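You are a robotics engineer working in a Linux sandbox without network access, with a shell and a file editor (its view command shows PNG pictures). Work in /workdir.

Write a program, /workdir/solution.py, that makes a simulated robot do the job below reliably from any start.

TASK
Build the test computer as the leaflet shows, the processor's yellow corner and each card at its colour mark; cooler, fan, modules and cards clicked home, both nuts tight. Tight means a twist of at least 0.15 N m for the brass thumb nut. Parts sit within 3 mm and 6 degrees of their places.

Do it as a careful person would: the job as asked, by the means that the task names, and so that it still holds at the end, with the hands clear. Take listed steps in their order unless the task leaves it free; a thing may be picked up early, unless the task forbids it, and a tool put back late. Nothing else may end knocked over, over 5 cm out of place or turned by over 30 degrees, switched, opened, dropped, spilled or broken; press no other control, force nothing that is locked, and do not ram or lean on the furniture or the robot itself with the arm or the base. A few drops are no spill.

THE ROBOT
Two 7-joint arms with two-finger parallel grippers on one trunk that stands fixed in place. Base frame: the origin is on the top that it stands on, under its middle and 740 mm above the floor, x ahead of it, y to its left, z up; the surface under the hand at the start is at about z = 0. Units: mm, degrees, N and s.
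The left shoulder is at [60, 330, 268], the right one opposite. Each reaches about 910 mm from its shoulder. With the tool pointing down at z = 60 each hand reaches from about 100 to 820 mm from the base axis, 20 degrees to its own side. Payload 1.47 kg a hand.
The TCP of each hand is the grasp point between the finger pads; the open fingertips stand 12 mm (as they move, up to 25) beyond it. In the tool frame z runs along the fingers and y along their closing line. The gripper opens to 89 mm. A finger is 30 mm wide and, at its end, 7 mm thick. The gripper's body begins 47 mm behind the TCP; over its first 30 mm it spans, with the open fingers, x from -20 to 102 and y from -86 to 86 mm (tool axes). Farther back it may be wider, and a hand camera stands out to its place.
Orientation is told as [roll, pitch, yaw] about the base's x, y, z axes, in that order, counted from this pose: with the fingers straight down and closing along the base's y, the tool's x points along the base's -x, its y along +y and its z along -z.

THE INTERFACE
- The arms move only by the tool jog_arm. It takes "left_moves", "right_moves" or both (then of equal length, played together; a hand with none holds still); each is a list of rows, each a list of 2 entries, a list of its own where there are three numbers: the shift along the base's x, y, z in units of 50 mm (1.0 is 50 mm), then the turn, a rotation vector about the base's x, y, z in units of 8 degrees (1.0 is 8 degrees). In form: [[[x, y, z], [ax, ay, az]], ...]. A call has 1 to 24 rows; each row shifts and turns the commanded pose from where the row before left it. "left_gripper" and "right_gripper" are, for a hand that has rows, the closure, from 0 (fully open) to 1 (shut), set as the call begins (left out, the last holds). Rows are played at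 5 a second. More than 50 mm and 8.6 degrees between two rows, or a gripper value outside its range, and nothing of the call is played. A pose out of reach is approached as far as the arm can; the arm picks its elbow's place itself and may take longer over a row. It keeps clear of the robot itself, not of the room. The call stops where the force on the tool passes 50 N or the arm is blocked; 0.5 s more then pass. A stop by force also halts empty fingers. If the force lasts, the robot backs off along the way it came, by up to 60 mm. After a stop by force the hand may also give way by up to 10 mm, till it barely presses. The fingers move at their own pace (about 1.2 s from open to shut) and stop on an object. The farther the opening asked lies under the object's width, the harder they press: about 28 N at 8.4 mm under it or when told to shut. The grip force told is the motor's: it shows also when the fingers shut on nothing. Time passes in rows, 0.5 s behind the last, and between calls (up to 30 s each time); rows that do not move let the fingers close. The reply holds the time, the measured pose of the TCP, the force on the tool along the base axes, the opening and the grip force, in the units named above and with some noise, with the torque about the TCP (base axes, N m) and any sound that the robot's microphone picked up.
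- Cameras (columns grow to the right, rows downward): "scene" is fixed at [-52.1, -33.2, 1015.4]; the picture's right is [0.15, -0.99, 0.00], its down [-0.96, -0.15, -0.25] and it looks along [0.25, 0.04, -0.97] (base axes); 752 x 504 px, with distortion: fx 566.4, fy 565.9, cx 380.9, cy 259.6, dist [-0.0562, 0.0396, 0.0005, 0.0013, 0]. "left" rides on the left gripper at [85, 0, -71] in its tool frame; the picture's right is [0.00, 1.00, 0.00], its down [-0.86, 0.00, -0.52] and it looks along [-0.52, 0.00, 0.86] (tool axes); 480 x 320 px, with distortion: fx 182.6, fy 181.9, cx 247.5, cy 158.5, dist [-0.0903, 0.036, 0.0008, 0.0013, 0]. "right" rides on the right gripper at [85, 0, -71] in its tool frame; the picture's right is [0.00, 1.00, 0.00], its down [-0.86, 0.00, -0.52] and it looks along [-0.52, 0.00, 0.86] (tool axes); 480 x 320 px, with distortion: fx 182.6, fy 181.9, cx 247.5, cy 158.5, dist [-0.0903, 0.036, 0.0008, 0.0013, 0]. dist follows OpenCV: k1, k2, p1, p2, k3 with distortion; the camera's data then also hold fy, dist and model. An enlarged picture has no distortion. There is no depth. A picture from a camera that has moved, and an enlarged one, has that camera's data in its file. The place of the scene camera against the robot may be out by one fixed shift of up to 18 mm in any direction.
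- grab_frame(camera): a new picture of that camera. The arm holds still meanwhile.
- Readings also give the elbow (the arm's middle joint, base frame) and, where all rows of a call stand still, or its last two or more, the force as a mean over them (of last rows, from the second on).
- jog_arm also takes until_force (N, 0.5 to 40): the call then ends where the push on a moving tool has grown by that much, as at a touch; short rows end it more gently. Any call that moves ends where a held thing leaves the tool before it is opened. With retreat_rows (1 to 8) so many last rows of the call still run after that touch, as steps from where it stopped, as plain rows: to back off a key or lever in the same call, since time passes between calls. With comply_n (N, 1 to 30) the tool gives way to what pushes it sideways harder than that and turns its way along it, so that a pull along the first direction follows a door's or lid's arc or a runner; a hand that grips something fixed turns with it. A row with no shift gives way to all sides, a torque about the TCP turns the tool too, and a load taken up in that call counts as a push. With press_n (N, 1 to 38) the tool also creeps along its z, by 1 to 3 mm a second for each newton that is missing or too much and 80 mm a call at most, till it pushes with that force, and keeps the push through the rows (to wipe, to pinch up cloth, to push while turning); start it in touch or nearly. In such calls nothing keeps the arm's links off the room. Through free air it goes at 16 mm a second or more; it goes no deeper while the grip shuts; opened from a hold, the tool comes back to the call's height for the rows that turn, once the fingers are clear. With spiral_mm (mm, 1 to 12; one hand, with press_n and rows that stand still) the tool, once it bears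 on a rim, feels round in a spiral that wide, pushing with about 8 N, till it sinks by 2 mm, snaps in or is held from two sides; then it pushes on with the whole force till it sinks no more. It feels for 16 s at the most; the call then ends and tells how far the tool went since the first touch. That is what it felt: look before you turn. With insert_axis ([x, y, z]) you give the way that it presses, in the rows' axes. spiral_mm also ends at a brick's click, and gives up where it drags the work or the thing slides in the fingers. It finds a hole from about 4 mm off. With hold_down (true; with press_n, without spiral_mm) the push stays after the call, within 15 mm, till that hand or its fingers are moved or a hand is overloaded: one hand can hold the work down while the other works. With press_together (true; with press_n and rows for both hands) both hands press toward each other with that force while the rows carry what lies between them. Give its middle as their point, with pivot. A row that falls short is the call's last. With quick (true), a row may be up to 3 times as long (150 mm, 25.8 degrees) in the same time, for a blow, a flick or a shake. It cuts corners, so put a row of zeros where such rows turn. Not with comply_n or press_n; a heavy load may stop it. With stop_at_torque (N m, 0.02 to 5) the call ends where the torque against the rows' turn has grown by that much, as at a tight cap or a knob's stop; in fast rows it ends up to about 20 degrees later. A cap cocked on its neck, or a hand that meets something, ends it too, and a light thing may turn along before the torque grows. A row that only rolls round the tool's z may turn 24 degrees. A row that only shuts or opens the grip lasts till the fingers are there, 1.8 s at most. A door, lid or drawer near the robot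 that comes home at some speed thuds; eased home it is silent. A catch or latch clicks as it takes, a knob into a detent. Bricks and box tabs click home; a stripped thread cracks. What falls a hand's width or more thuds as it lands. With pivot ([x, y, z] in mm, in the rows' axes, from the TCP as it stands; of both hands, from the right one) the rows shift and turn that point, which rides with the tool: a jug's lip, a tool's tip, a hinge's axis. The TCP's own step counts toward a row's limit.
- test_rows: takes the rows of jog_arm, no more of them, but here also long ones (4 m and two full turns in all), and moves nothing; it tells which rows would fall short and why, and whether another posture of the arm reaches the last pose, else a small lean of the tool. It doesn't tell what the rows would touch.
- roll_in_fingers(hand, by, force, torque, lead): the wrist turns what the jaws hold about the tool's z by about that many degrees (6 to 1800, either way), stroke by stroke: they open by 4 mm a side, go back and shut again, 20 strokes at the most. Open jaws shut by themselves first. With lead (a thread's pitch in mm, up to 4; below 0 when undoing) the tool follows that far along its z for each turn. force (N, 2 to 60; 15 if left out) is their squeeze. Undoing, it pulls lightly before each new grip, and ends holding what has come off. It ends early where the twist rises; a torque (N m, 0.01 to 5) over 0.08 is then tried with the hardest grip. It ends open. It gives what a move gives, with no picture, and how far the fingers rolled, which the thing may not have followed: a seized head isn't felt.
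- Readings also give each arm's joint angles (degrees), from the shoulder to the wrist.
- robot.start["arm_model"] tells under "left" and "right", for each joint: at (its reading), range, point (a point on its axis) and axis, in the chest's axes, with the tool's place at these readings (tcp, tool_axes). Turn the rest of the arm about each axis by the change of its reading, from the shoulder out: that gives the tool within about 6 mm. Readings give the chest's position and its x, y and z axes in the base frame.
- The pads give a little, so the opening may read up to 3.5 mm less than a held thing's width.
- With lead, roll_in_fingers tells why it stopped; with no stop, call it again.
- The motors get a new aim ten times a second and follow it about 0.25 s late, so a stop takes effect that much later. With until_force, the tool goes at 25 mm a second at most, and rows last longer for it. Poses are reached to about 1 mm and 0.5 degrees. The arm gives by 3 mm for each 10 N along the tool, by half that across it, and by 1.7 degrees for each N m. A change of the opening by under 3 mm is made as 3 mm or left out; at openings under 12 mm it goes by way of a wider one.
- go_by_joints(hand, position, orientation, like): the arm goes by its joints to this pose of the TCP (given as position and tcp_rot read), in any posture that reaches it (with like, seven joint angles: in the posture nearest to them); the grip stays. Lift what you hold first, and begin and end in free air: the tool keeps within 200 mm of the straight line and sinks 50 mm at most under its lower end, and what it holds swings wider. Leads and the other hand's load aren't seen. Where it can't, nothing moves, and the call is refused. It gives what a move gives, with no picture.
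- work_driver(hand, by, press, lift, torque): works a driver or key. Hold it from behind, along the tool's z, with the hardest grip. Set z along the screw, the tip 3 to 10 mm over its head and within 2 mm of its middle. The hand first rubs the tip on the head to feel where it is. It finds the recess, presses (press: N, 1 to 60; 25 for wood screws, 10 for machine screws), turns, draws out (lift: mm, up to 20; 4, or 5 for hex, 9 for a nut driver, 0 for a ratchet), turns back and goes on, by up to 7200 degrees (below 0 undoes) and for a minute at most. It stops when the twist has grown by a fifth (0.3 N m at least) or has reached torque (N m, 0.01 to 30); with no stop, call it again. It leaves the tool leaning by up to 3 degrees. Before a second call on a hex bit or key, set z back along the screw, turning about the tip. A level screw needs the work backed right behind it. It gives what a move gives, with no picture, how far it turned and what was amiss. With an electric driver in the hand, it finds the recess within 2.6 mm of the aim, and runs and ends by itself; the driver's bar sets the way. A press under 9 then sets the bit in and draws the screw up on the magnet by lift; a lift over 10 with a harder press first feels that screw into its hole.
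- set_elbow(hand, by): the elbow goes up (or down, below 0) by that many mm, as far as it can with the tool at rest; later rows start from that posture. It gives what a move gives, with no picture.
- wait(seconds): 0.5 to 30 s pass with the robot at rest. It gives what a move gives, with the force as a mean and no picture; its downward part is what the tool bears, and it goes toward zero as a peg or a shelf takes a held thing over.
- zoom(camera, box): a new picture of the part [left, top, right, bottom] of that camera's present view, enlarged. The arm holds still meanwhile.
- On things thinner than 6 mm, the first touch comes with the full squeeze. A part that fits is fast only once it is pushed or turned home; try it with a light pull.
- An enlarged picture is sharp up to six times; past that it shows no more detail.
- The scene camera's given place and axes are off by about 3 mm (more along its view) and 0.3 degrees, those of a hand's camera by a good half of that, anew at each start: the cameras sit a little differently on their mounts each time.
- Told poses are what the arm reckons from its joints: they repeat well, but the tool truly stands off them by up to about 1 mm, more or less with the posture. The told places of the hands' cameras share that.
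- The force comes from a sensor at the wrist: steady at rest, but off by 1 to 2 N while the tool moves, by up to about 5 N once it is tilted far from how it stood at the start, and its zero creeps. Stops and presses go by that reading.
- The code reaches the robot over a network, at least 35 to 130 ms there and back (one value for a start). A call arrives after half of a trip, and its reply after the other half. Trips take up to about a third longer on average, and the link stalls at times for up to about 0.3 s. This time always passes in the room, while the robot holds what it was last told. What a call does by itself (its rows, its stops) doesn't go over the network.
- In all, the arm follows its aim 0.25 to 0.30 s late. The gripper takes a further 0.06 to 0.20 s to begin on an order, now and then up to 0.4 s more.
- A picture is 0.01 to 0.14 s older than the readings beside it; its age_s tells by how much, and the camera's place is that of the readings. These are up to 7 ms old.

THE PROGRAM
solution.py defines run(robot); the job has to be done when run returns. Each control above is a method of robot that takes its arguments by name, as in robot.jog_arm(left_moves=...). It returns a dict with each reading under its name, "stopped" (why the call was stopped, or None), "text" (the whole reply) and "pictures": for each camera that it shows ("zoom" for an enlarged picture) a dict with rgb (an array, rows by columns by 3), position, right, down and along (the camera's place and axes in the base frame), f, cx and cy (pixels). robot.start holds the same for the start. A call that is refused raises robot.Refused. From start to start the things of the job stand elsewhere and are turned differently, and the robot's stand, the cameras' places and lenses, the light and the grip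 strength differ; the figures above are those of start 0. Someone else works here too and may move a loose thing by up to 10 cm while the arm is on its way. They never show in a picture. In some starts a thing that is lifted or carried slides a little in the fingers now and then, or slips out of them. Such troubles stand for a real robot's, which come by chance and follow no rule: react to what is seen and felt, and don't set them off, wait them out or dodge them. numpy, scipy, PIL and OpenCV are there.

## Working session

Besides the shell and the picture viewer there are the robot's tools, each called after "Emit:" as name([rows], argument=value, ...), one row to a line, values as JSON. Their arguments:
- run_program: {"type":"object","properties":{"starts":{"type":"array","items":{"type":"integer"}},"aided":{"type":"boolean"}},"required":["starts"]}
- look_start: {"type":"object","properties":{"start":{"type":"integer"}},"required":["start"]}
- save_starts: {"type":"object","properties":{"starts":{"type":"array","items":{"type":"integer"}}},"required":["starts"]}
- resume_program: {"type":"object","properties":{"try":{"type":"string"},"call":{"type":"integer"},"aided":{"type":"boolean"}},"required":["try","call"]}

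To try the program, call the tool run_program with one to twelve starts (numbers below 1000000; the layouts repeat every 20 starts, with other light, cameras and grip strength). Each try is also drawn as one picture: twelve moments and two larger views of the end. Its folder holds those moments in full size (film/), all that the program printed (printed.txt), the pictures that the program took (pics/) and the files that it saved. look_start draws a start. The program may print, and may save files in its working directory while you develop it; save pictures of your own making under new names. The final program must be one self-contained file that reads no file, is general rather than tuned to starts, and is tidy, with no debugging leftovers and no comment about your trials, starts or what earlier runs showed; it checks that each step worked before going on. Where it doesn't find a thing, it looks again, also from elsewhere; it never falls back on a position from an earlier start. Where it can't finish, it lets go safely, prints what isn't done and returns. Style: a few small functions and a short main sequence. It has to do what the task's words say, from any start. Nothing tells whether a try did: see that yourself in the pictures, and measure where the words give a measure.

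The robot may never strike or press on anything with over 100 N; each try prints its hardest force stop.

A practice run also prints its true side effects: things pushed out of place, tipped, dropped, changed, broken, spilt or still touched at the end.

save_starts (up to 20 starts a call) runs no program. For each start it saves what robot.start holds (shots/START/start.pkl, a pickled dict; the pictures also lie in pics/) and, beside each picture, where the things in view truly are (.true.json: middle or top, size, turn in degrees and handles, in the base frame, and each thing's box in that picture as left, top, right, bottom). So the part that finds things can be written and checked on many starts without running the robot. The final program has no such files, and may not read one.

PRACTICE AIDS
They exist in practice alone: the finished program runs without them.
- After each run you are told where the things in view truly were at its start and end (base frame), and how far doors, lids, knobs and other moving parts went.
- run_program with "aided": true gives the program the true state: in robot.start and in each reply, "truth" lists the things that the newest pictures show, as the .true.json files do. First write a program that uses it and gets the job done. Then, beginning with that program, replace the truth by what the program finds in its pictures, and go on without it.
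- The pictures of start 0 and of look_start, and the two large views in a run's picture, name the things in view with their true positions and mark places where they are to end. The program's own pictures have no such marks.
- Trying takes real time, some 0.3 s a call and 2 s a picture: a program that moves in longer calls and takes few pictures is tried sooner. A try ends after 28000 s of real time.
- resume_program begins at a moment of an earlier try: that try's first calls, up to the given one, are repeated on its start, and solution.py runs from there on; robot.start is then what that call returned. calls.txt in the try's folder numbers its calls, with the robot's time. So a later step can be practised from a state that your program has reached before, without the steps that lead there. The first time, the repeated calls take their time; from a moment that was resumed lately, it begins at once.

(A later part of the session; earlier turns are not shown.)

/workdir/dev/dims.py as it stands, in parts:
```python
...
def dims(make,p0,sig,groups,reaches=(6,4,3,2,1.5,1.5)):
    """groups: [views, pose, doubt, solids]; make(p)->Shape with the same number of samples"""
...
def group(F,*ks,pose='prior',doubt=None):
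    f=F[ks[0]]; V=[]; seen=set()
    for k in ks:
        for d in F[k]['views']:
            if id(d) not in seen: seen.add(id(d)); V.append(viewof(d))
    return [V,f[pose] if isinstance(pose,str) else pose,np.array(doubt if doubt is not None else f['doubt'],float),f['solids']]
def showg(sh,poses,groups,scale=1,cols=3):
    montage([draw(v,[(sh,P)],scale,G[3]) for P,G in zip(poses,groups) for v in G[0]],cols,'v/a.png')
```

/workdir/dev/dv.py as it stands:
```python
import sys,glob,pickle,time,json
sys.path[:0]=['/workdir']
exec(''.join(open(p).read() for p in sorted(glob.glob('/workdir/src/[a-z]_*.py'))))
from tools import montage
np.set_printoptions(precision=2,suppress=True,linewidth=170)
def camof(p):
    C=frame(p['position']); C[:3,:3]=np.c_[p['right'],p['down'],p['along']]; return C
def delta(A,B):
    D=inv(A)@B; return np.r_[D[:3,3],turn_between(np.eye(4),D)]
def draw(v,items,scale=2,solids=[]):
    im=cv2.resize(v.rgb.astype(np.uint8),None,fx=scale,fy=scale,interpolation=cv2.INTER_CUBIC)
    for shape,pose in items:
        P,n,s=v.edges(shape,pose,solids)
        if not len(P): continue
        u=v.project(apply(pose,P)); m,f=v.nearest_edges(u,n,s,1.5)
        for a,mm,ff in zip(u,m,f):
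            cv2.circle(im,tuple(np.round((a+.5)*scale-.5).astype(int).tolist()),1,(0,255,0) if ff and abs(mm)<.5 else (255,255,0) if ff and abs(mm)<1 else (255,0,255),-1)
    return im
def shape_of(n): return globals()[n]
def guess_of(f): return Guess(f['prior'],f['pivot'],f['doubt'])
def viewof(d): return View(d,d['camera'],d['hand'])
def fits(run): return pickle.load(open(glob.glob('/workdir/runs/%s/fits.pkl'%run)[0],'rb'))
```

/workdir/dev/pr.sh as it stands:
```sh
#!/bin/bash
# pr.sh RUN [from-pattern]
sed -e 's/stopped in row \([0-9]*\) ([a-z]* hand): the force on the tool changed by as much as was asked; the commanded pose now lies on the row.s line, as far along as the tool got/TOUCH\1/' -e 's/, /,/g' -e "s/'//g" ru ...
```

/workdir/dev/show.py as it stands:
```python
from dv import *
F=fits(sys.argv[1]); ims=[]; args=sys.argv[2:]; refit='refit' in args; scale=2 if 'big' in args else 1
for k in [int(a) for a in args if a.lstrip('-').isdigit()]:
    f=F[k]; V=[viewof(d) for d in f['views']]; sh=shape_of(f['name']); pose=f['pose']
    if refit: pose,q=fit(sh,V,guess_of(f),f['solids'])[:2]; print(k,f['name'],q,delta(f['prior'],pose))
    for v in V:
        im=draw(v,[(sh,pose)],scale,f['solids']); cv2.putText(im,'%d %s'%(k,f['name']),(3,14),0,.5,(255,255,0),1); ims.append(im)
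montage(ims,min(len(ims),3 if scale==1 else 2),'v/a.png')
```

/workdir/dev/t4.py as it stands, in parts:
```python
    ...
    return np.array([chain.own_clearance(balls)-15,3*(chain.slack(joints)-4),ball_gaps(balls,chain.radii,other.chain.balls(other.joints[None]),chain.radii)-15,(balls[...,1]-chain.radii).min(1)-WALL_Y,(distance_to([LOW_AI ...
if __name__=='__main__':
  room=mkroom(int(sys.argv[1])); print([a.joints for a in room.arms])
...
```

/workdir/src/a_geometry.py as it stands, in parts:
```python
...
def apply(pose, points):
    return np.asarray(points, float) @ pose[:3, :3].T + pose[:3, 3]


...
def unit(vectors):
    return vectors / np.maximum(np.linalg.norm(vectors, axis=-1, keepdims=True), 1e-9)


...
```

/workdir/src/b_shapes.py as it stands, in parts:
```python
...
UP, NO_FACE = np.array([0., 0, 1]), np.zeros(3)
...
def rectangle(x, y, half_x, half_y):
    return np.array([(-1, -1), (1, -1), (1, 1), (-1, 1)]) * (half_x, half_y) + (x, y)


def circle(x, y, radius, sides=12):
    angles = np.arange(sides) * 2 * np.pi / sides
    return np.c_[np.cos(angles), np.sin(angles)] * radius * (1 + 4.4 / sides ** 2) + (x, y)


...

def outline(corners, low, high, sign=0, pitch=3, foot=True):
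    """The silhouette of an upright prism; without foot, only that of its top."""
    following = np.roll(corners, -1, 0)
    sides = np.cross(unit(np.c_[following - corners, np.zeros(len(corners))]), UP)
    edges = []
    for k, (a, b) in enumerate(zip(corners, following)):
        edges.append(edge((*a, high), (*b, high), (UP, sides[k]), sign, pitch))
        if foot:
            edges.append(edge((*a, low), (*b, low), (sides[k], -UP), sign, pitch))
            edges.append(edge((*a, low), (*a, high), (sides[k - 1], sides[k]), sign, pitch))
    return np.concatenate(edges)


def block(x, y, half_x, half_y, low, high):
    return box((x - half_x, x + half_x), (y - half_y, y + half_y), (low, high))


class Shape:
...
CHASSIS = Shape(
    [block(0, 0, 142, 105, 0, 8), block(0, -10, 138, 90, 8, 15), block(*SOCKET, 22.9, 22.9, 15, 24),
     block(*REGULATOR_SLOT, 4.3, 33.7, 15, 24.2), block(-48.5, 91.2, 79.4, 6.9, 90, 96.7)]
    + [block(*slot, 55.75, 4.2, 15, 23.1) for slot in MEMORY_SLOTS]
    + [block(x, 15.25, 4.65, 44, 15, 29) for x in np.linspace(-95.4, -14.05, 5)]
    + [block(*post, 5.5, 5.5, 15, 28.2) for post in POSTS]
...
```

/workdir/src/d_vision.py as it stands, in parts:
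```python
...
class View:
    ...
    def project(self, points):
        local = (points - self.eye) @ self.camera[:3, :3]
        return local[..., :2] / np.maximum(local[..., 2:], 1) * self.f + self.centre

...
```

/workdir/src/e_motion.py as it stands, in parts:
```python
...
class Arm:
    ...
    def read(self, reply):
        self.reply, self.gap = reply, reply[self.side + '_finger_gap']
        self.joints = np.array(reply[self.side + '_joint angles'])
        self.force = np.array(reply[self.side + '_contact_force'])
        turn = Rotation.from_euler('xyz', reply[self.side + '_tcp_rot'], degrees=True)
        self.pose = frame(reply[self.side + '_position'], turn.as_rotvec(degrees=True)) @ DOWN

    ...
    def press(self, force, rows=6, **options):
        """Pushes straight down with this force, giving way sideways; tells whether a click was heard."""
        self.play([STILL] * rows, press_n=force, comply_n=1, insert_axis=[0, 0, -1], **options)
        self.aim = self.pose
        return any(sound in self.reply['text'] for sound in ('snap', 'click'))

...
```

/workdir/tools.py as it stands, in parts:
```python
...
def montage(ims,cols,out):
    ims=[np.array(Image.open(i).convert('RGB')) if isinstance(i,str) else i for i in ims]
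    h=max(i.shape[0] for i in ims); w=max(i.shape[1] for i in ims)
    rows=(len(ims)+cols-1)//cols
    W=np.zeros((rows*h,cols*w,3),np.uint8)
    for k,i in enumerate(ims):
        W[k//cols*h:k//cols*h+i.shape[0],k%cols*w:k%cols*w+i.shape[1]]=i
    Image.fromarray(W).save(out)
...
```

```bash
cd /workdir; dev/pr.sh 016_start14 | grep -v "go_\|jog [rl]  p\|force: 6" | sed -e 's/comply_n/c/' 
```

```text
  fit#0 FINGERS 0.97 [-1.24  0.5   0.67 -0.   -0.    0.  ]
True [ 1.24 -0.5  -0.67]
  fit#1 FINGERS 0.96 [ 1.18  0.22 -2.3   0.   -0.   -0.  ]
True [-1.18 -0.22  2.3 ]
== processor
  checkpoint 0 call 9
  #12 15s jog r {gripper: 0.38} p[275.2,-144.9,166.7] r[-0.1,-0.1,-90.0] F[0.0,0.1,-0.3] g54.8/0  
  fit#2 CHIP_HOLDER 0.96 [0.69 0.83 0.04 0.   0.   0.04]
  fit#3 PROCESSOR 0.95 [-0.61 -1.11 -0.03 -0.02 -0.01  0.  ]
  fit#4 PROCESSOR 0.93 [-0.06  0.15  0.03 -0.01 -0.05 -0.06]
  #21 27s jog r {gripper: 1.0} p[275.1,-145.4,43.8] r[0.1,0.1,-90.0] F[0.1,0.0,0.3] g44.9/26  
  fit#5 PROCESSOR 0.75 [ 0.54 -0.01  0.76  0.   -0.38  0.01]
  fit#6 CHASSIS 0.82 [-0.02 -0.34 -0.17  0.01  0.   -0.46]
  fit#7 PROCESSOR 0.81 [ 0.03 -0.02  0.02  0.   -0.47 -0.  ]
  fit#8 CHASSIS 0.92 [ 0.3  -0.06 -0.33  0.01  0.05  0.04]
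  #33 42s jog r {force: 4} p[363.2,12.0,50.8] r[0.0,0.9,-81.5] F[0.0,-0.4,0.5] g44.9/26  TOUCH5
touch at 2.8039069504708607
  #34 44s jog r {gripper: 0.4} p[363.2,12.0,50.8] r[0.0,0.9,-81.5] F[0.1,0.0,-0.1] g53.5/0  
  fit#9 CHASSIS 0.84 [ 0.01  0.07  0.01  0.   -0.   -0.05]
  fit#10 PROCESSOR 0.92 [-0.23  0.01  0.37 -0.1  -0.07 -0.13]
  truth [([363.0,13.0,26.0],-82.0,0,[24.0,28.0])]
== cooler
  checkpoint 1 call 37
  #40 53s jog r {gripper: 0.3} p[347.9,-160.6,184.5] r[0.0,0.0,-89.9] F[0.2,-0.2,-0.3] g61.6/0  
  fit#11 CHIP_HOLDER 0.96 [ 0.89 -2.56 -0.01  0.01 -0.   -0.04]
  fit#12 COOLER 0.57 [-1.56  1.51 -0.02  0.   -0.02 -0.17]
  fit#13 COOLER 0.86 [-0.16 -0.07  0.07 -0.01 -0.04  0.14]
  #45 60s jog r {gripper: 1.0} p[346.7,-159.5,53.6] r[0.0,0.0,-89.9] F[0.1,-0.1,0.2] g52.0/27  
  fit#14 COOLER 0.66 [ 0.4  -0.12  0.06  0.03  0.26 -0.04]
  fit#15 CHASSIS 0.71 [ 0.03 -0.17  0.06  0.   -0.   -0.06]
  fit#16 COOLER 0.65 [ 0.09 -0.   -0.12 -0.01 -0.16 -0.02]
  fit#17 CHASSIS 0.96 [-0.23 -0.09  0.3   0.01 -0.01  0.04]
  #54 73s jog r {force: 4} p[363.3,13.9,62.1] r[0.1,-0.1,-81.4] F[0.4,0.1,0.0] g52.0/27  TOUCH8
touch at 1.2973707487144637
  #55 75s jog r {n: 1} p[363.4,13.8,62.0] r[0.1,0.0,-81.5] F[-0.6,-1.0,7.3] g52.0/27  
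press 8 False 1.1973707487144623
  #56 76s jog r {n: 1} p[363.3,13.8,61.9] r[0.2,0.0,-81.5] F[-0.5,-1.1,12.2] g52.0/27  
press 12 False 1.0973707487144608
  #57 78s jog r {n: 1} p[363.4,13.9,61.9] r[0.1,0.0,-81.5] F[0.1,-0.8,14.9] g52.0/27  
press 16 False 1.0973707487144608
  #58 80s jog r {n: 1} p[363.3,13.8,61.8] r[0.3,0.1,-81.5] F[-0.3,-1.6,19.9] g52.0/27  
press 20 False 0.9973707487144594
  #59 82s jog r {n: 1} p[363.1,13.8,60.8] r[0.3,0.2,-81.5] F[-1.4,-1.1,23.3] g52.0/28  heard: snap
press 24 True -0.0026292512855405903
  #60 84s jog r {n: 1} p[362.9,13.7,60.8] r[0.3,0.2,-81.5] F[2.6,0.2,2.1] g52.0/27  
  #61 86s jog r {gripper: 0.33} p[363.0,13.8,60.8] r[0.3,0.2,-81.5] F[0.1,0.0,-0.2] g60.4/0  
  fit#18 CHASSIS 0.80 [ 0.32  0.18 -0.26  0.01  0.02  0.  ]
  fit#19 COOLER 0.65 [-0.05 -0.04  0.45  0.02 -0.24 -0.04]
  truth [([363.0,13.0,42.0],-82.0,0,[19.0,65.0])]
== fan
  checkpoint 2 call 65
  #68 97s jog r {gripper: 0.33} p[277.0,-218.2,170.2] r[0.2,-10.0,-180.0] F[0.1,0.0,0.0] g60.4/0  
  fit#20 CHIP_HOLDER 0.67 [-1.17  1.78 -0.21  0.01  0.    0.22]
  fit#21 FAN 0.81 [-0.28  0.14  0.04 -0.04 -0.   -0.25]
  fit#22 FAN 0.72 [-0.5   0.04  0.14 -0.08 -0.01 -0.06]
  #73 104s jog r {gripper: 1.0} p[279.1,-216.3,41.5] r[0.2,-10.0,-180.0] F[0.2,-0.2,0.2] g49.9/28  
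  fit#23 FAN 0.78 [ 0.95 -0.13  0.25  0.05 -0.8  -0.01]
  fit#24 CHASSIS 0.88 [-0.06  0.44  0.03 -0.02 -0.02 -0.07]
  fit#25 FAN 0.81 [-0.64 -0.03  0.49  0.02 -0.23 -0.01]
  fit#26 CHASSIS 0.91 [-0.28 -0.06 -0.17 -0.03  0.01  0.02]
  #86 122s jog r {force: 4} p[366.4,14.1,87.1] r[0.1,-9.2,-171.5] F[0.1,-0.5,0.2] g49.9/28  TOUCH7
touch at 0.7973784132829707
  #87 124s jog r {n: 1} p[366.6,13.8,86.8] r[0.1,-9.4,-171.5] F[0.2,1.0,5.9] g49.9/27  
press 8 False 0.4973784132829735
  #88 126s jog r {n: 1} p[366.7,14.0,86.6] r[0.0,-9.3,-171.5] F[-0.5,-0.9,12.0] g49.9/27  
press 12 False 0.29737841328297066
  #89 128s jog r {n: 1} p[366.8,14.0,86.6] r[-0.1,-9.1,-171.5] F[-0.5,-1.0,15.1] g49.9/28  
press 16 False 0.29737841328297066
  #90 130s jog r {n: 1} p[366.5,13.7,85.5] r[0.1,-9.5,-171.5] F[-2.2,-1.1,20.6] g49.9/28  heard: snap
press 20 True -0.8026215867170237
  #91 131s jog r {n: 1} p[366.1,13.1,85.2] r[-0.2,-9.0,-171.5] F[1.6,1.5,1.5] g49.9/27  heard: pop
  #92 133s jog r {gripper: 0.35} p[365.5,12.7,83.6] r[-0.2,-9.0,-171.5] F[0.2,0.0,-0.4] g58.0/0  heard: snap
  fit#27 CHASSIS 0.77 [ 0.29 -0.02 -0.05 -0.04 -0.02 -0.01]
  fit#28 FAN 0.73 [ 0.05 -0.01  0.3  -0.22  0.01  0.07]
  truth [([363.0,13.0,64.0],-82.0,0,[58.0,70.0])]
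== regulator
  checkpoint 3 call 96
  #99 144s jog r {gripper: 0.87} p[343.2,-270.4,195.7] r[-0.2,-0.1,-180.0] F[0.1,0.0,-0.2] g12.0/0  
  fit#29 CHIP_HOLDER 0.78 [-0.44  5.09 -0.05 -0.01 -0.   -0.15]
  fit#30 REGULATOR 0.80 [ 0.01 -0.73 -0.    2.    0.    0.1 ]
  fit#31 REGULATOR 0.55 [-0.05 -0.23 -0.    0.92 -0.    0.05]
  #104 150s jog r {gripper: 1.0} p[348.0,-272.2,65.3] r[0.2,-0.1,-179.9] F[0.7,-4.0,-0.1] g1.6/24  
  fit#32 CHASSIS 0.81 [-0.29  0.13 -0.1   0.01  0.    0.21]
  fit#33 CHASSIS 0.80 [-0.33  0.05  0.18 -0.    0.02 -0.05]
  #116 165s jog r {force: 4} p[373.1,-50.8,76.6] r[-0.5,-0.2,-171.4] F[0.3,-0.2,-0.1] g1.6/24  TOUCH3
touch at 7.0349462239983325
  #117 167s jog r {n: 1} p[373.8,-51.0,76.3] r[-0.5,-1.0,-171.6] F[1.8,-0.6,6.1] g1.6/24  
press 8 False 6.734946223998335
  #118 169s jog r {n: 1} p[374.5,-51.1,75.5] r[-0.3,-1.7,-171.9] F[1.5,-0.6,11.0] g1.6/24  
press 12 False 5.934946223998338
  #119 171s jog r {n: 1} p[374.8,-51.1,75.3] r[-0.2,-1.9,-172.0] F[-1.2,-1.0,15.8] g1.6/23  
press 16 False 5.734946223998335
  #120 172s jog r {n: 1} p[374.8,-51.2,75.3] r[-0.3,-1.9,-172.0] F[1.5,-0.3,17.8] g1.6/24  
press 20 False 5.734946223998335
  #121 174s jog r {n: 1} p[374.8,-51.3,75.2] r[-0.4,-1.9,-172.0] F[-1.0,-0.7,24.0] g1.6/24  
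press 24 False 5.634946223998341
  #122 176s jog r {n: 1} p[374.8,-51.1,75.2] r[-0.4,-1.7,-172.0] F[-0.8,-1.6,27.5] g1.6/24  
press 28 False 5.634946223998341
  #123 178s jog r {n: 1} p[374.7,-51.3,75.1] r[-0.6,-1.4,-172.0] F[-1.3,-1.6,33.0] g1.6/24  
press 32 False 5.5349462239983325
  #124 179s jog r {n: 1} p[374.7,-51.6,75.1] r[-0.7,-1.1,-172.0] F[0.0,-0.8,33.9] g1.6/24  
press 36 False 5.5349462239983325
  #125 181s jog r {n: 1} p[369.2,-54.5,75.3] r[-0.4,-1.3,-171.2] F[-0.4,1.6,1.9] g1.6/24  
  #126 183s jog r {gripper: 0.89} p[369.0,-56.0,74.2] r[-0.2,-1.4,-171.3] F[0.0,-0.1,-0.3] g10.0/0  
  fit#34 CHASSIS 0.70 [-0.01  0.53 -0.27  0.01  0.05  0.38]
  fit#35 REGULATOR 0.23 [-1.87  0.49  0.12  0.    0.09 -0.54]
  truth [([363.0,-43.0,29.0],-116.0,78,[18.0,40.0])]
== memory module 1
  checkpoint 4 call 130
  #133 192s jog r {gripper: 0.87} p[226.4,-165.4,191.2] r[0.0,-10.2,-89.9] F[-0.2,-0.4,0.0] g10.0/0  
  fit#36 CHIP_HOLDER 0.95 [-2.47 -4.88 -0.01 -0.    0.02  0.39]
  fit#37 MEMORY 0.87 [-1.83 -0.77  0.    4.27 -0.    0.05]
  fit#38 MEMORY 0.73 [ 0.24 -0.21  0.01  3.77  0.    0.14]
  #139 200s jog r {gripper: 1.0} p[219.8,-162.5,58.7] r[-0.4,-9.9,-89.1] F[-2.3,-0.4,-0.1] g1.6/24  
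  fit#39 CHASSIS 0.82 [ 0.56 -0.94  0.06  0.01  0.01 -0.46]
  fit#40 CHASSIS 0.85 [ 0.05 -0.05  0.26 -0.   -0.01 -0.08]
  #152 216s jog r {force: 4} p[277.9,-9.2,68.0] r[0.3,-9.9,-81.6] F[0.7,-0.2,-0.1] g1.2/24  TOUCH3
touch at 4.9548829481959515
  #153 218s jog r {n: 1} p[278.5,-9.2,67.3] r[0.1,-9.9,-81.6] F[0.0,0.0,7.5] g1.2/24  
press 8 False 4.254882948195949
  #154 220s jog r {n: 1} p[278.4,-8.7,66.7] r[0.2,-10.4,-81.5] F[-0.9,-1.0,11.0] g1.2/24  
press 12 False 3.6548829481959544
  #155 221s jog r {n: 1} p[278.5,-8.1,66.0] r[0.3,-10.7,-81.4] F[-0.6,-0.5,15.3] g1.2/24  
press 16 False 2.9548829481959515
  #156 223s jog r {n: 1} p[278.7,-8.1,62.9] r[0.0,-10.1,-81.4] F[-1.1,-3.4,20.1] g1.6/24  heard: snap
press 20 True -0.14511705180404988
  #157 225s jog r {n: 1} p[278.0,-8.3,62.7] r[0.3,-10.0,-81.6] F[2.1,0.8,1.8] g1.2/24  
  #158 226s jog r {gripper: 0.89} p[277.5,-9.7,62.5] r[0.2,-10.5,-81.5] F[-0.2,-0.3,0.0] g10.0/0  
  fit#41 CHASSIS 0.87 [-0.27  0.22  0.08  0.02 -0.01  0.12]
  fit#42 MEMORY 0.90 [-0.09 -0.38 -0.03  0.1   0.   -0.2 ]
  truth [([279.0,-14.0,32.0],-82.0,1,[16.0,48.0])]
== memory module 2
  checkpoint 5 call 162
  #165 235s jog r {gripper: 0.87} p[189.6,-159.8,191.6] r[0.0,-20.0,-89.7] F[-0.4,-0.3,0.0] g10.0/0  
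  fit#43 CHIP_HOLDER 0.92 [ 0.1   0.52 -0.06  0.    0.02  0.03]
  fit#44 MEMORY 0.79 [-2.04 -0.89 -0.    4.08 -0.    0.21]
  fit#45 MEMORY 0.70 [-0.02 -0.25  0.01  3.47  0.    0.14]
  #170 242s jog r {gripper: 1.0} p[188.1,-157.8,61.0] r[-0.4,-19.9,-89.2] F[-2.3,-0.3,0.0] g1.6/24  
  fit#46 CHASSIS 0.82 [-0.04  0.08 -0.    0.01  0.01 -0.07]
  fit#47 CHASSIS 0.74 [ 0.1  -0.27  0.26 -0.   -0.01 -0.07]
  #181 255s jog r {force: 4} p[253.5,-8.9,70.6] r[0.0,-19.9,-81.8] F[-0.4,0.7,0.1] g1.2/23  TOUCH3
touch at 4.869594842926958
  #182 257s jog r {n: 1} p[253.7,-7.4,69.5] r[0.2,-20.7,-81.7] F[-0.5,-1.0,8.1] g1.2/24  
press 8 False 3.7695948429269635
  #183 259s jog r {n: 1} p[254.1,-7.1,69.0] r[-0.2,-20.9,-81.5] F[-0.9,-1.2,13.3] g1.2/24  
press 12 False 3.2695948429269635
  #184 261s jog r {n: 1} p[254.3,-6.9,68.4] r[0.0,-21.0,-81.4] F[-1.4,-0.5,15.1] g1.6/24  
press 16 False 2.669594842926969
  #185 263s jog r {n: 1} p[253.8,-6.3,66.8] r[0.2,-21.0,-81.5] F[-0.9,-0.8,19.4] g1.2/24  
press 20 False 1.0695948429269606
  #186 264s jog r {n: 1} p[253.8,-6.3,66.8] r[0.3,-20.9,-81.6] F[-1.0,-1.1,23.6] g1.2/24  
press 24 False 1.0695948429269606
  #187 266s jog r {n: 1} p[254.0,-6.3,66.7] r[0.2,-20.8,-81.5] F[-1.4,-1.8,28.0] g1.6/24  
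press 28 False 0.9695948429269663
  #188 268s jog r {n: 1} p[253.8,-6.4,66.7] r[0.3,-20.7,-81.6] F[-1.0,-2.0,32.2] g1.2/24  
press 32 False 0.9695948429269663
  #189 270s jog r {n: 1} p[253.9,-6.4,66.5] r[0.4,-20.5,-81.5] F[-1.5,-0.5,35.5] g1.2/23  
press 36 False 0.7695948429269635
  #190 272s jog r {n: 1} p[252.7,-7.6,66.5] r[0.8,-20.4,-82.0] F[1.6,1.3,1.6] g1.6/24  
  #191 273s jog r {gripper: 0.89} p[252.1,-9.2,66.1] r[0.8,-19.9,-82.0] F[-0.3,-0.4,-0.1] g10.0/0  
  fit#48 CHASSIS 0.89 [ 0.2  -0.11 -0.04  0.   -0.01  0.15]
  fit#49 MEMORY 0.73 [-1.03  0.28 -0.7  -0.13 -0.33 -0.31]
  truth [([255.0,-18.0,34.0],-81.0,3,[16.0,52.0])]
== red card
  checkpoint 6 call 195
  #199 287s jog l {gripper: 0.79} p[326.7,436.5,226.4] r[0.1,-30.1,-171.2] F[0.5,0.2,0.1] g18.4/0  
  fit#50 CARD_HOLDER 0.91 [-2.01 -0.56 -0.1   0.    0.02 -0.36]
  fit#51 CARD 0.83 [-0.68  0.18 -0.    4.55 -0.01  0.3 ]
  fit#52 CARD 0.79 [-0.14 -0.19  0.02  4.31 -0.02  0.07]
  #204 294s jog l {gripper: 1.0} p[325.7,437.8,98.3] r[0.6,-30.1,-171.6] F[0.9,-2.6,0.1] g1.6/24  
  fit#53 CHASSIS 0.82 [-1.75 -0.73  0.09 -0.01  0.01 -0.05]
  fit#54 CHASSIS 0.60 [ 0.09  0.09  0.2  -0.06 -0.01 -0.12]
  #216 309s jog l {force: 4} p[347.7,165.0,112.5] r[0.3,-29.9,-171.7] F[0.5,-1.4,0.0] g1.6/24  TOUCH4
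touch at 7.169186866122345
  #217 311s jog l {n: 1} p[347.8,164.0,111.5] r[-0.4,-29.9,-171.4] F[-0.3,-1.1,7.6] g1.6/24  
press 8 False 6.169186866122345
  #218 313s jog l {n: 1} p[347.4,163.5,110.7] r[-0.4,-29.9,-171.3] F[0.2,-0.4,9.5] g1.6/24  
press 12 False 5.369186866122348
  #219 315s jog l {n: 1} p[347.1,163.4,110.2] r[-0.3,-29.9,-171.3] F[-0.5,-0.5,14.5] g1.6/24  
press 16 False 4.869186866122348
  #220 316s jog l {n: 1} p[347.3,163.4,104.7] r[-0.3,-30.2,-171.2] F[-2.8,2.2,21.6] g1.6/24  heard: snap
press 20 True -0.6308131338776519
  #221 318s jog l {n: 1} p[346.8,163.9,104.8] r[0.1,-30.2,-171.4] F[3.0,-0.2,-0.8] g1.6/24  
  #222 320s jog l {gripper: 0.89} p[346.1,163.8,104.6] r[0.1,-30.2,-171.4] F[0.7,0.3,0.0] g10.0/0  
  fit#55 CHASSIS 0.93 [ 0.02  0.03  0.12 -0.02  0.01  0.03]
  fit#56 CARD 0.91 [-0.55  0.15 -0.42  0.32 -0.17  0.34]
  truth [([343.0,157.0,59.0],-81.0,0,[20.0,97.0])]
== blue card
  checkpoint 7 call 226
  #229 330s jog l {gripper: 0.79} p[321.1,392.3,223.4] r[0.2,-0.1,8.8] F[0.5,-0.1,-0.1] g18.8/0  
  fit#57 CARD_HOLDER 0.72 [1.06 0.87 0.   0.01 0.   0.07]
  fit#58 CARD 0.71 [-0.88 -0.58 -0.01  3.95 -0.01  0.11]
  fit#59 CARD 0.66 [ 0.21  0.09  0.02  5.29 -0.01 -0.04]
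  #234 337s jog l {gripper: 1.0} p[321.7,390.0,95.3] r[0.0,-0.1,8.8] F[1.0,-0.8,-0.2] g1.6/24  
  fit#60 CHASSIS 0.84 [ 2.57  0.7  -0.16  0.01  0.    0.3 ]
  fit#61 CHASSIS 0.95 [-0.24 -0.31 -0.13 -0.01  0.02 -0.03]
  #247 358s jog l {force: 4} p[342.5,121.2,107.9] r[0.1,0.0,8.6] F[1.1,0.0,-0.5] g1.6/24  TOUCH5
touch at 5.7710488811307386
  #248 360s jog l {n: 1} p[343.0,120.5,107.2] r[0.1,0.1,8.6] F[1.1,0.9,7.0] g1.6/24  
press 8 False 5.071048881130736
  #249 361s jog l {n: 1} p[342.7,120.8,107.1] r[-0.1,0.0,8.6] F[0.9,0.6,10.2] g1.6/24  
press 12 False 4.971048881130727
  #250 363s jog l {n: 1} p[342.2,120.3,105.8] r[0.2,-0.1,8.7] F[2.0,1.0,13.3] g1.6/23  
press 16 False 3.67104888113073
  #251 365s jog l {n: 1} p[342.2,120.9,101.5] r[0.1,-0.1,8.7] F[-1.3,1.2,18.2] g1.6/24  heard: snap
press 20 True -0.6289511188692671
  #252 367s jog l {n: 1} p[341.9,122.9,101.6] r[-0.2,0.0,8.7] F[2.6,-1.7,1.3] g1.6/24  
  #253 368s jog l {gripper: 0.89} p[341.0,123.9,100.5] r[-0.2,0.0,8.7] F[0.7,0.0,-0.4] g10.0/0  
  fit#62 CHASSIS 0.88 [ 0.23  0.18 -0.06  0.   -0.   -0.  ]
  fit#63 CARD 0.85 [-1.    0.4  -0.53 -0.12 -1.37 -0.27]
  truth [([349.0,117.0,59.0],-81.0,1,[20.0,98.0])]
== green card
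  checkpoint 8 call 257
  #259 376s jog l {gripper: 0.79} p[328.8,346.4,223.6] r[0.0,0.0,8.8] F[1.0,0.1,-0.5] g18.8/0  
  fit#64 CARD_HOLDER 0.74 [-0.    0.25 -0.02  0.01 -0.    0.01]
  fit#65 CARD 0.68 [-0.7  -0.48 -0.    5.49 -0.   -0.02]
  fit#66 CARD 0.77 [-0.   -0.03  0.01  3.83 -0.01  0.1 ]
  #265 385s jog l {gripper: 1.0} p[329.5,345.6,94.7] r[-0.1,0.0,8.8] F[0.9,-0.6,-0.4] g1.6/24  
  fit#67 CHASSIS 0.83 [ 0.06  0.27 -0.14  0.    0.01  0.03]
  fit#68 CHASSIS 0.81 [-0.15 -0.01 -0.23 -0.01 -0.02  0.01]
  #273 395s jog l {force: 4} p[349.6,81.0,107.1] r[0.2,-0.1,8.7] F[2.2,-0.2,-2.7] g1.6/24  TOUCH4
touch at 6.06267441436475
  #274 397s jog l {n: 1} p[349.8,79.9,107.0] r[0.5,0.0,8.7] F[0.5,0.8,8.0] g1.6/24  
press 8 False 5.962674414364756
  #275 399s jog l {n: 1} p[349.5,79.8,106.8] r[0.4,-0.2,8.7] F[0.8,1.0,11.4] g1.6/24  
press 12 False 5.762674414364753
  #276 400s jog l {n: 1} p[348.8,80.1,105.3] r[0.3,-0.3,8.7] F[1.9,0.4,12.6] g1.6/24  
press 16 False 4.262674414364753
  #277 402s jog l {n: 1} p[349.2,80.4,101.1] r[0.2,-0.1,8.7] F[-0.3,2.0,19.5] g1.6/23  heard: snap
press 20 True 0.06267441436474996
  #278 404s jog l {n: 1} p[348.8,82.4,101.0] r[-0.4,-0.1,8.7] F[3.0,-1.3,1.1] g1.6/24  
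  #279 405s jog l {gripper: 0.89} p[348.3,83.4,99.9] r[-0.4,-0.1,8.7] F[0.6,-0.3,-0.5] g10.0/0  
  fit#69 CHASSIS 0.82 [-0.11  0.05  0.11  0.    0.   -0.02]
  fit#70 CARD 0.78 [-3.27  0.09  0.06  0.02  0.36 -0.29]
  truth [([355.0,77.0,59.0],-81.0,1,[20.0,98.0])]
== clamp bar
  checkpoint 9 call 283
  #285 414s jog l {gripper: 0.73} p[343.1,291.4,169.3] r[0.1,-0.1,8.7] F[1.0,-0.5,-0.1] g24.0/0  
  fit#71 CARD_HOLDER 0.72 [ 0.02 -0.02 -0.04  0.   -0.01 -0.01]
  fit#72 BAR 1.00 [-0.53 -0.49 -0.02  0.    0.01 -0.02]
  fit#73 BAR 0.98 [-0.26 -0.1  -0.    0.    0.   -0.02]
  #290 421s jog l {gripper: 1.0} p[342.1,290.3,44.7] r[0.1,-0.1,8.7] F[0.8,-0.4,-0.2] g13.9/28  
  fit#74 BAR 0.90 [ 0.11 -0.12  0.7   0.04 -0.26  0.  ]
  fit#75 CHASSIS 0.72 [-5.3  -1.09  0.1  -0.   -0.   -0.01]
  fit#76 BAR 0.93 [-0.02 -0.01  0.52  0.   -0.05  0.03]
  fit#77 CHASSIS 0.47 [ 0.43  0.04  0.17 -0.   -0.03  0.04]
  #303 441s jog l {force: 4} p[411.2,130.0,143.2] r[-0.2,0.0,-81.6] F[1.1,-0.5,0.0] g13.9/28  TOUCH5
touch at 17.70593692561367
  #304 442s jog l {gripper: 0.75} p[411.1,130.0,143.5] r[-0.1,0.5,-81.5] F[1.0,-0.3,-0.6] g22.1/0  
  fit#78 CHASSIS 0.69 [-0.86  0.12  0.07 -0.    0.01 -0.07]
  fit#79 BAR 0.41 [0.9  0.06 0.17 0.   0.01 0.45]
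  truth []
== nut 1
  checkpoint 10 call 308
  #312 461s jog l {gripper: 0.62} p[318.5,-309.2,173.6] r[0.1,0.0,-111.2] F[0.6,-0.2,-0.5] g34.0/0  
  fit#80 NUT 0.53 [ 0.1  -0.3  -0.   -0.01  0.01  0.01]
  fit#81 NUT 0.30 [-0.28 -0.48 -0.02  0.   -0.   -0.03]
Traceback (most recent call last):
  File "solution.py",line 928,in run
    arm=pick(room,part); put(room,arm,part); part.done=True
  File "solution.py",line 808,in pick
    arm.glide(part.pose @ grip,until_force=6,within=0.7)
    ~~~~~~~~~^^^^^^^^^^^^^^^^^^^^^^^^^^^^^^^^^^^^^^^^^^^^^
  File "solution.py",line 541,in glide
    raise Trouble(fthe {self.side} hand was held up)
<run_path>.Trouble: the left hand was held up
```

```bash
cd /workdir && python3 dev/show.py 016_start14 29 31 36 75 77 79 54 70 && ls v/a.png
```

```text
v/a.png
```

View /workdir/v/a.png

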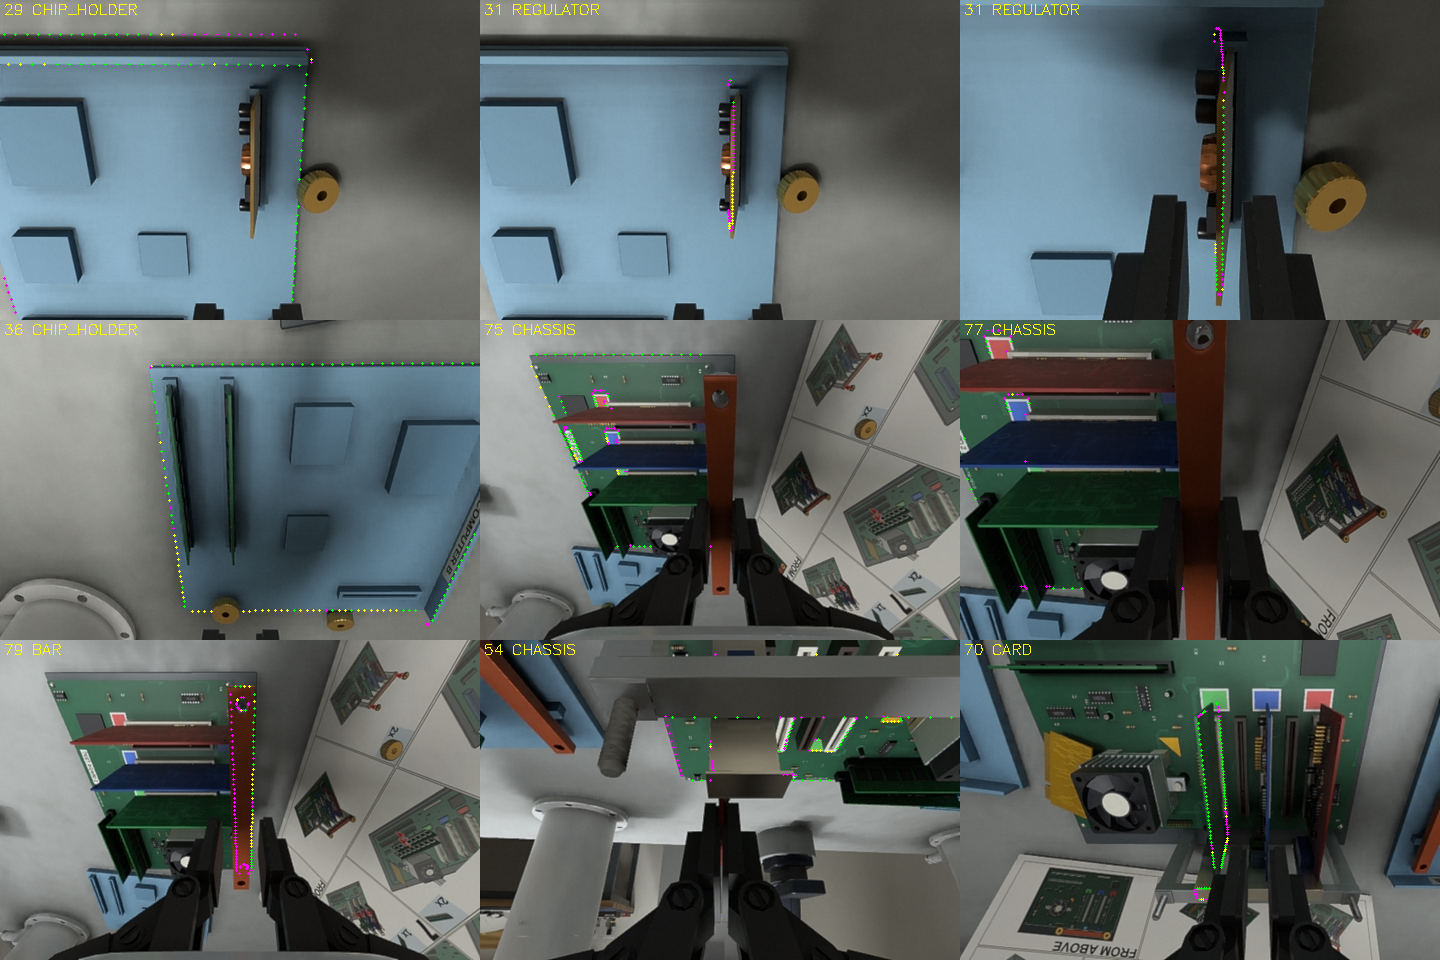

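```bash
cd /workdir && cat > dev/d2.py <<'E'
from dims import *
F=fits('016_start14')
def ortho(v,P,z,xr,yr,res=0.4):
    xs=np.arange(*xr,res); ys=np.arange(yr[1],yr[0],-res); G=np.dstack([*np.meshgrid(xs,ys),np.full((len(ys),len(xs)),z)])
    u=v.project(apply(P,G)).astype(np.float32); im=cv2.remap(v.rgb,u,None,cv2.INTER_CUBIC).clip(0,255).astype(np.uint8)
    for x in range(int(np.ceil(xr[0]/20))*20,xr[1],20):
        cv2.putText(im,str(x),(int((x-xr[0])/res),10),0,.35,(255,255,0),1)
        for y in range(int(np.ceil(yr[0]/20))*20,yr[1],20):
            cv2.drawMarker(im,(int((x-xr[0])/res),int((yr[1]-y)/res)),(255,0,255),0,3,1); cv2.putText(im,str(y),(0,int((yr[1]-y)/res)),0,.35,(255,255,0),1)
    return im
if __name__=='__main__':
    ims=[ortho(viewof(F[k]['views'][0]),F[p]['pose'],z,(-105,105),(-120,120)) for k,p,z in ((43,43,18),(36,36,18),(64,64,20))]
    montage(ims,3,'v/a.png')
E
python3 dev/d2.py && ls v/a.png
```

```text
v/a.png
```

View /workdir/v/a.png

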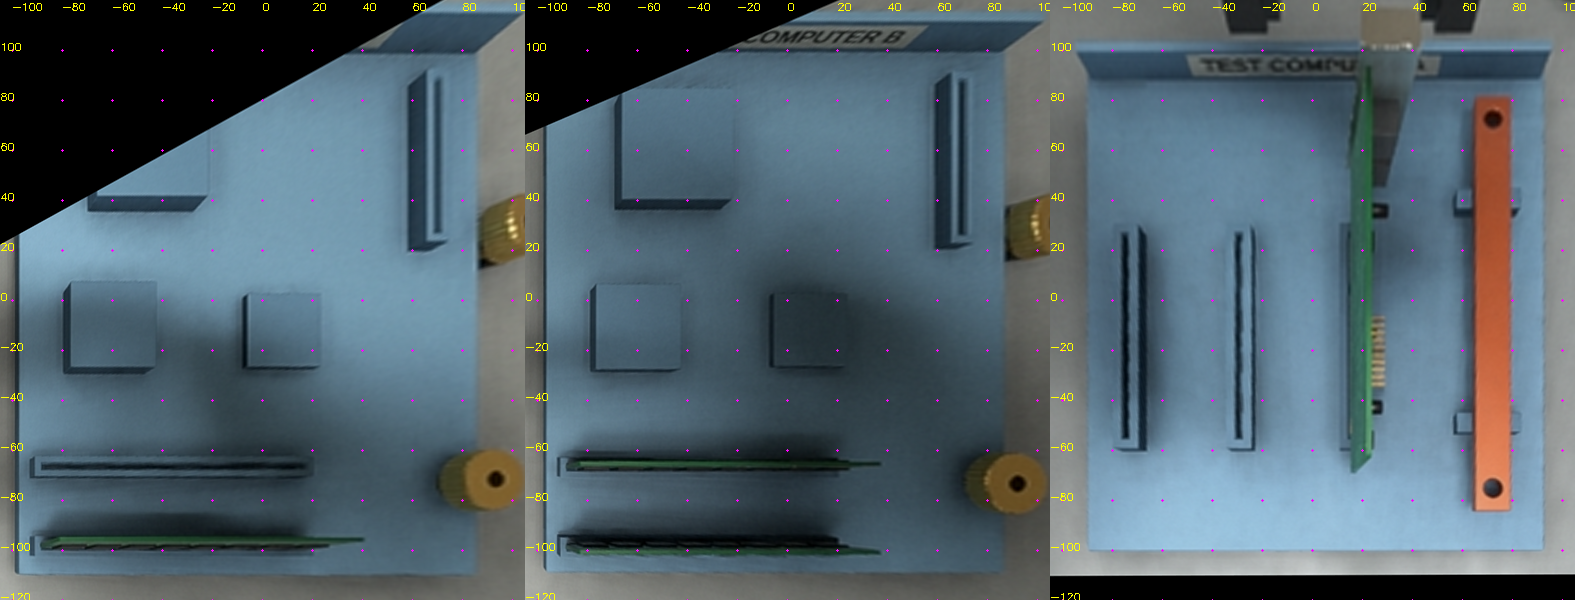

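```bash
cd /workdir && cat > dev/d3.py <<'E'
from dims import *
F=fits('016_start14')
def mk(blocks,extra):
    return Shape([block(*b) for b in blocks],[e for e in extra])
def fixed_outline(c,lo,hi,n,foot=False,sign=0):
    # same number of samples whatever the size
    import builtins
    return outline(c,lo,hi,sign,n,foot)
_edge=edge; CNT={}
def edge(start,end,faces=(UP,NO_FACE),sign=0,pitch=3):
    start,end=np.array(start,float),np.array(end,float); CNT['i']+=1
    count=CNT.setdefault(CNT['i'],max(round(np.linalg.norm(end-start)/pitch),2))
    return np.array([[*p,*unit(end-start),*faces[0],*faces[1],sign] for p in np.linspace(start,end,count+2)[1:-1]])
import dv; dv.edge=edge
def prisms(rows): return Shape([block(*r) for r in rows],[outline(rectangle(*r[:4]),r[4],r[5],0,5) for r in rows])
def chip(p):
    CNT['i']=0
    return prisms([(0,0,95,110,0,10),(0,p[0],95,p[1],10,28),(-60,-10,p[2],p[2],10,20),(-45,62,p[3],p[3],10,21),(12,-10,p[4],p[4],10,14),
      (p[5],p[6],p[7],p[8],10,p[9]),(p[10],p[11],p[12],p[13],10,p[14]),(p[10],p[11]-32,p[12],p[13],10,p[14])])
def card(p):
    CNT['i']=0
    return prisms([(0,0,95,100,0,10),(0,p[0],95,p[1],10,28)]+[(p[2]+45*k,p[3],p[4],p[5],10,p[6]) for k in range(3)]+[(70,y,p[9],p[10],10,19) for y in p[7:9]])
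def chassis(p):
    CNT['i']=0
    return Shape(CHASSIS.boxes,[CHASSIS.edges,outline(rectangle(0,0,p[0],p[1]),0,p[2],0,10)]+[outline(circle(x,p[5],p[6],12),98.5,p[7],0,4) for x in p[3:5]])
if __name__=='__main__':
  if sys.argv[1]=='chip':
    G=[group(F,k,pose=F[p]['pose'],doubt=(2,2,.3,.05,.05,.5)) for k,p in ((43,43),(36,36),(29,43),(20,43),(11,2))]
    sh,P=dims(chip,[108,2,17,22,15,70,58,4,35,18,-35,-66,55.5,4,18],[2]*15,G)
  else:
    G=[group(F,k,pose=F[64]['pose'],doubt=(2,2,.3,.05,.05,.5)) for k in (50,57,64,71)]
    sh,P=dims(card,[98,2,-75,-14,4.5,44,20,42,-48,12,3],[2]*11,G)
  showg(sh,P,G)
E
python3 dev/d3.py card; python3 dev/d3.py chip
```

```text
p [ 94.59  -0.14 -74.69 -14.18   2.41  44.96  21.54  41.66 -47.98  13.19   3.09]
[[-1.62 -1.24 -0.07 -0.    0.    0.01]
 [ 1.19 -0.28 -0.22  0.    0.    0.08]
 [ 1.08 -0.06 -0.24 -0.   -0.    0.1 ]
 [ 0.91 -0.05 -0.26 -0.   -0.01  0.06]]
['0.33/0.71', '0.13/0.79', '0.14/0.75', '0.19/0.78']
p [108.98   0.05  16.91  21.91  15.1   68.6   58.29   2.55  34.24  18.6  -35.09 -65.81  55.82   3.52  17.49]
[[-0.04  0.02 -0.11  0.01  0.02  0.02]
 [-0.02 -0.76 -0.42 -0.    0.02  0.06]
 [ 2.42 -1.11 -0.11 -0.01 -0.   -0.49]
 [ 2.41 -0.83 -0.2   0.01 -0.01 -0.43]
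 [ 0.95 -1.15 -0.39  0.   -0.01 -0.06]]
['0.24/0.83', '0.24/0.81', '0.12/0.85', '0.23/0.84', '0.18/0.86']
```

```bash
cd /workdir && python3 - <<'E'
def sub(f,a,b):
    s=open(f).read(); assert a in s,(f,a); open(f,'w').write(s.replace(a,b))
sub('src/b_shapes.py','''def outline(corners''','''def brows(corners, z, pitch=3):
    """The edges where the top of an upright prism meets its visible, darker sides."""
    return np.concatenate([edge((*a, z), (*b, z), (np.cross(unit(np.r_[b - a, 0]), UP), NO_FACE), 1, pitch)
                           for a, b in zip(corners, np.roll(corners, -1, 0))])


def outline(corners''')
sub('dev/d3.py',"def prisms(rows): return Shape([block(*r) for r in rows],[outline(rectangle(*r[:4]),r[4],r[5],0,5) for r in rows])",
"def prisms(rows): return Shape([block(*r) for r in rows],[outline(rectangle(*rows[0][:4]),0,10,0,5),outline(rectangle(*rows[1][:4]),10,28,0,8,False)]+[brows(rectangle(*r[:4]),r[5],5) for r in rows[1:]])")
E
python3 dev/d3.py card; cp v/a.png v/b.png; python3 dev/d3.py chip; python3 -c "
from tools import *; montage(['v/a.png','v/b.png'],1,'v/a.png')"
```

```text
p [ 94.43   0.01 -75.41 -14.4    4.87  44.57  21.69  41.37 -48.33  13.26   4.  ]
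[[-1.1  -1.4  -0.21  0.    0.01 -0.06]
 [ 1.09 -0.27 -0.2   0.    0.    0.06]
 [ 1.09 -0.05 -0.2   0.   -0.    0.07]
 [ 1.04 -0.07 -0.23 -0.   -0.    0.05]]
['0.13/0.89', '0.14/0.83', '0.13/0.81', '0.11/0.85']
p [107.24   1.78  17.11  22.05  14.98  70.12  58.29   3.88  34.05  17.43 -34.69 -66.73  55.19   2.73  12.75]
[[ 0.04  0.   -0.18  0.    0.01  0.  ]
 [ 0.03 -0.63 -0.51 -0.01  0.02 -0.03]
 [ 2.34 -1.09 -0.11 -0.01 -0.   -0.51]
 [ 2.81 -0.84 -0.27  0.01 -0.01 -0.39]
 [ 0.93 -1.23 -0.06  0.01  0.   -0.02]]
['0.11/0.97', '0.18/0.89', '0.08/0.94', '0.31/0.65', '0.10/0.91']
```

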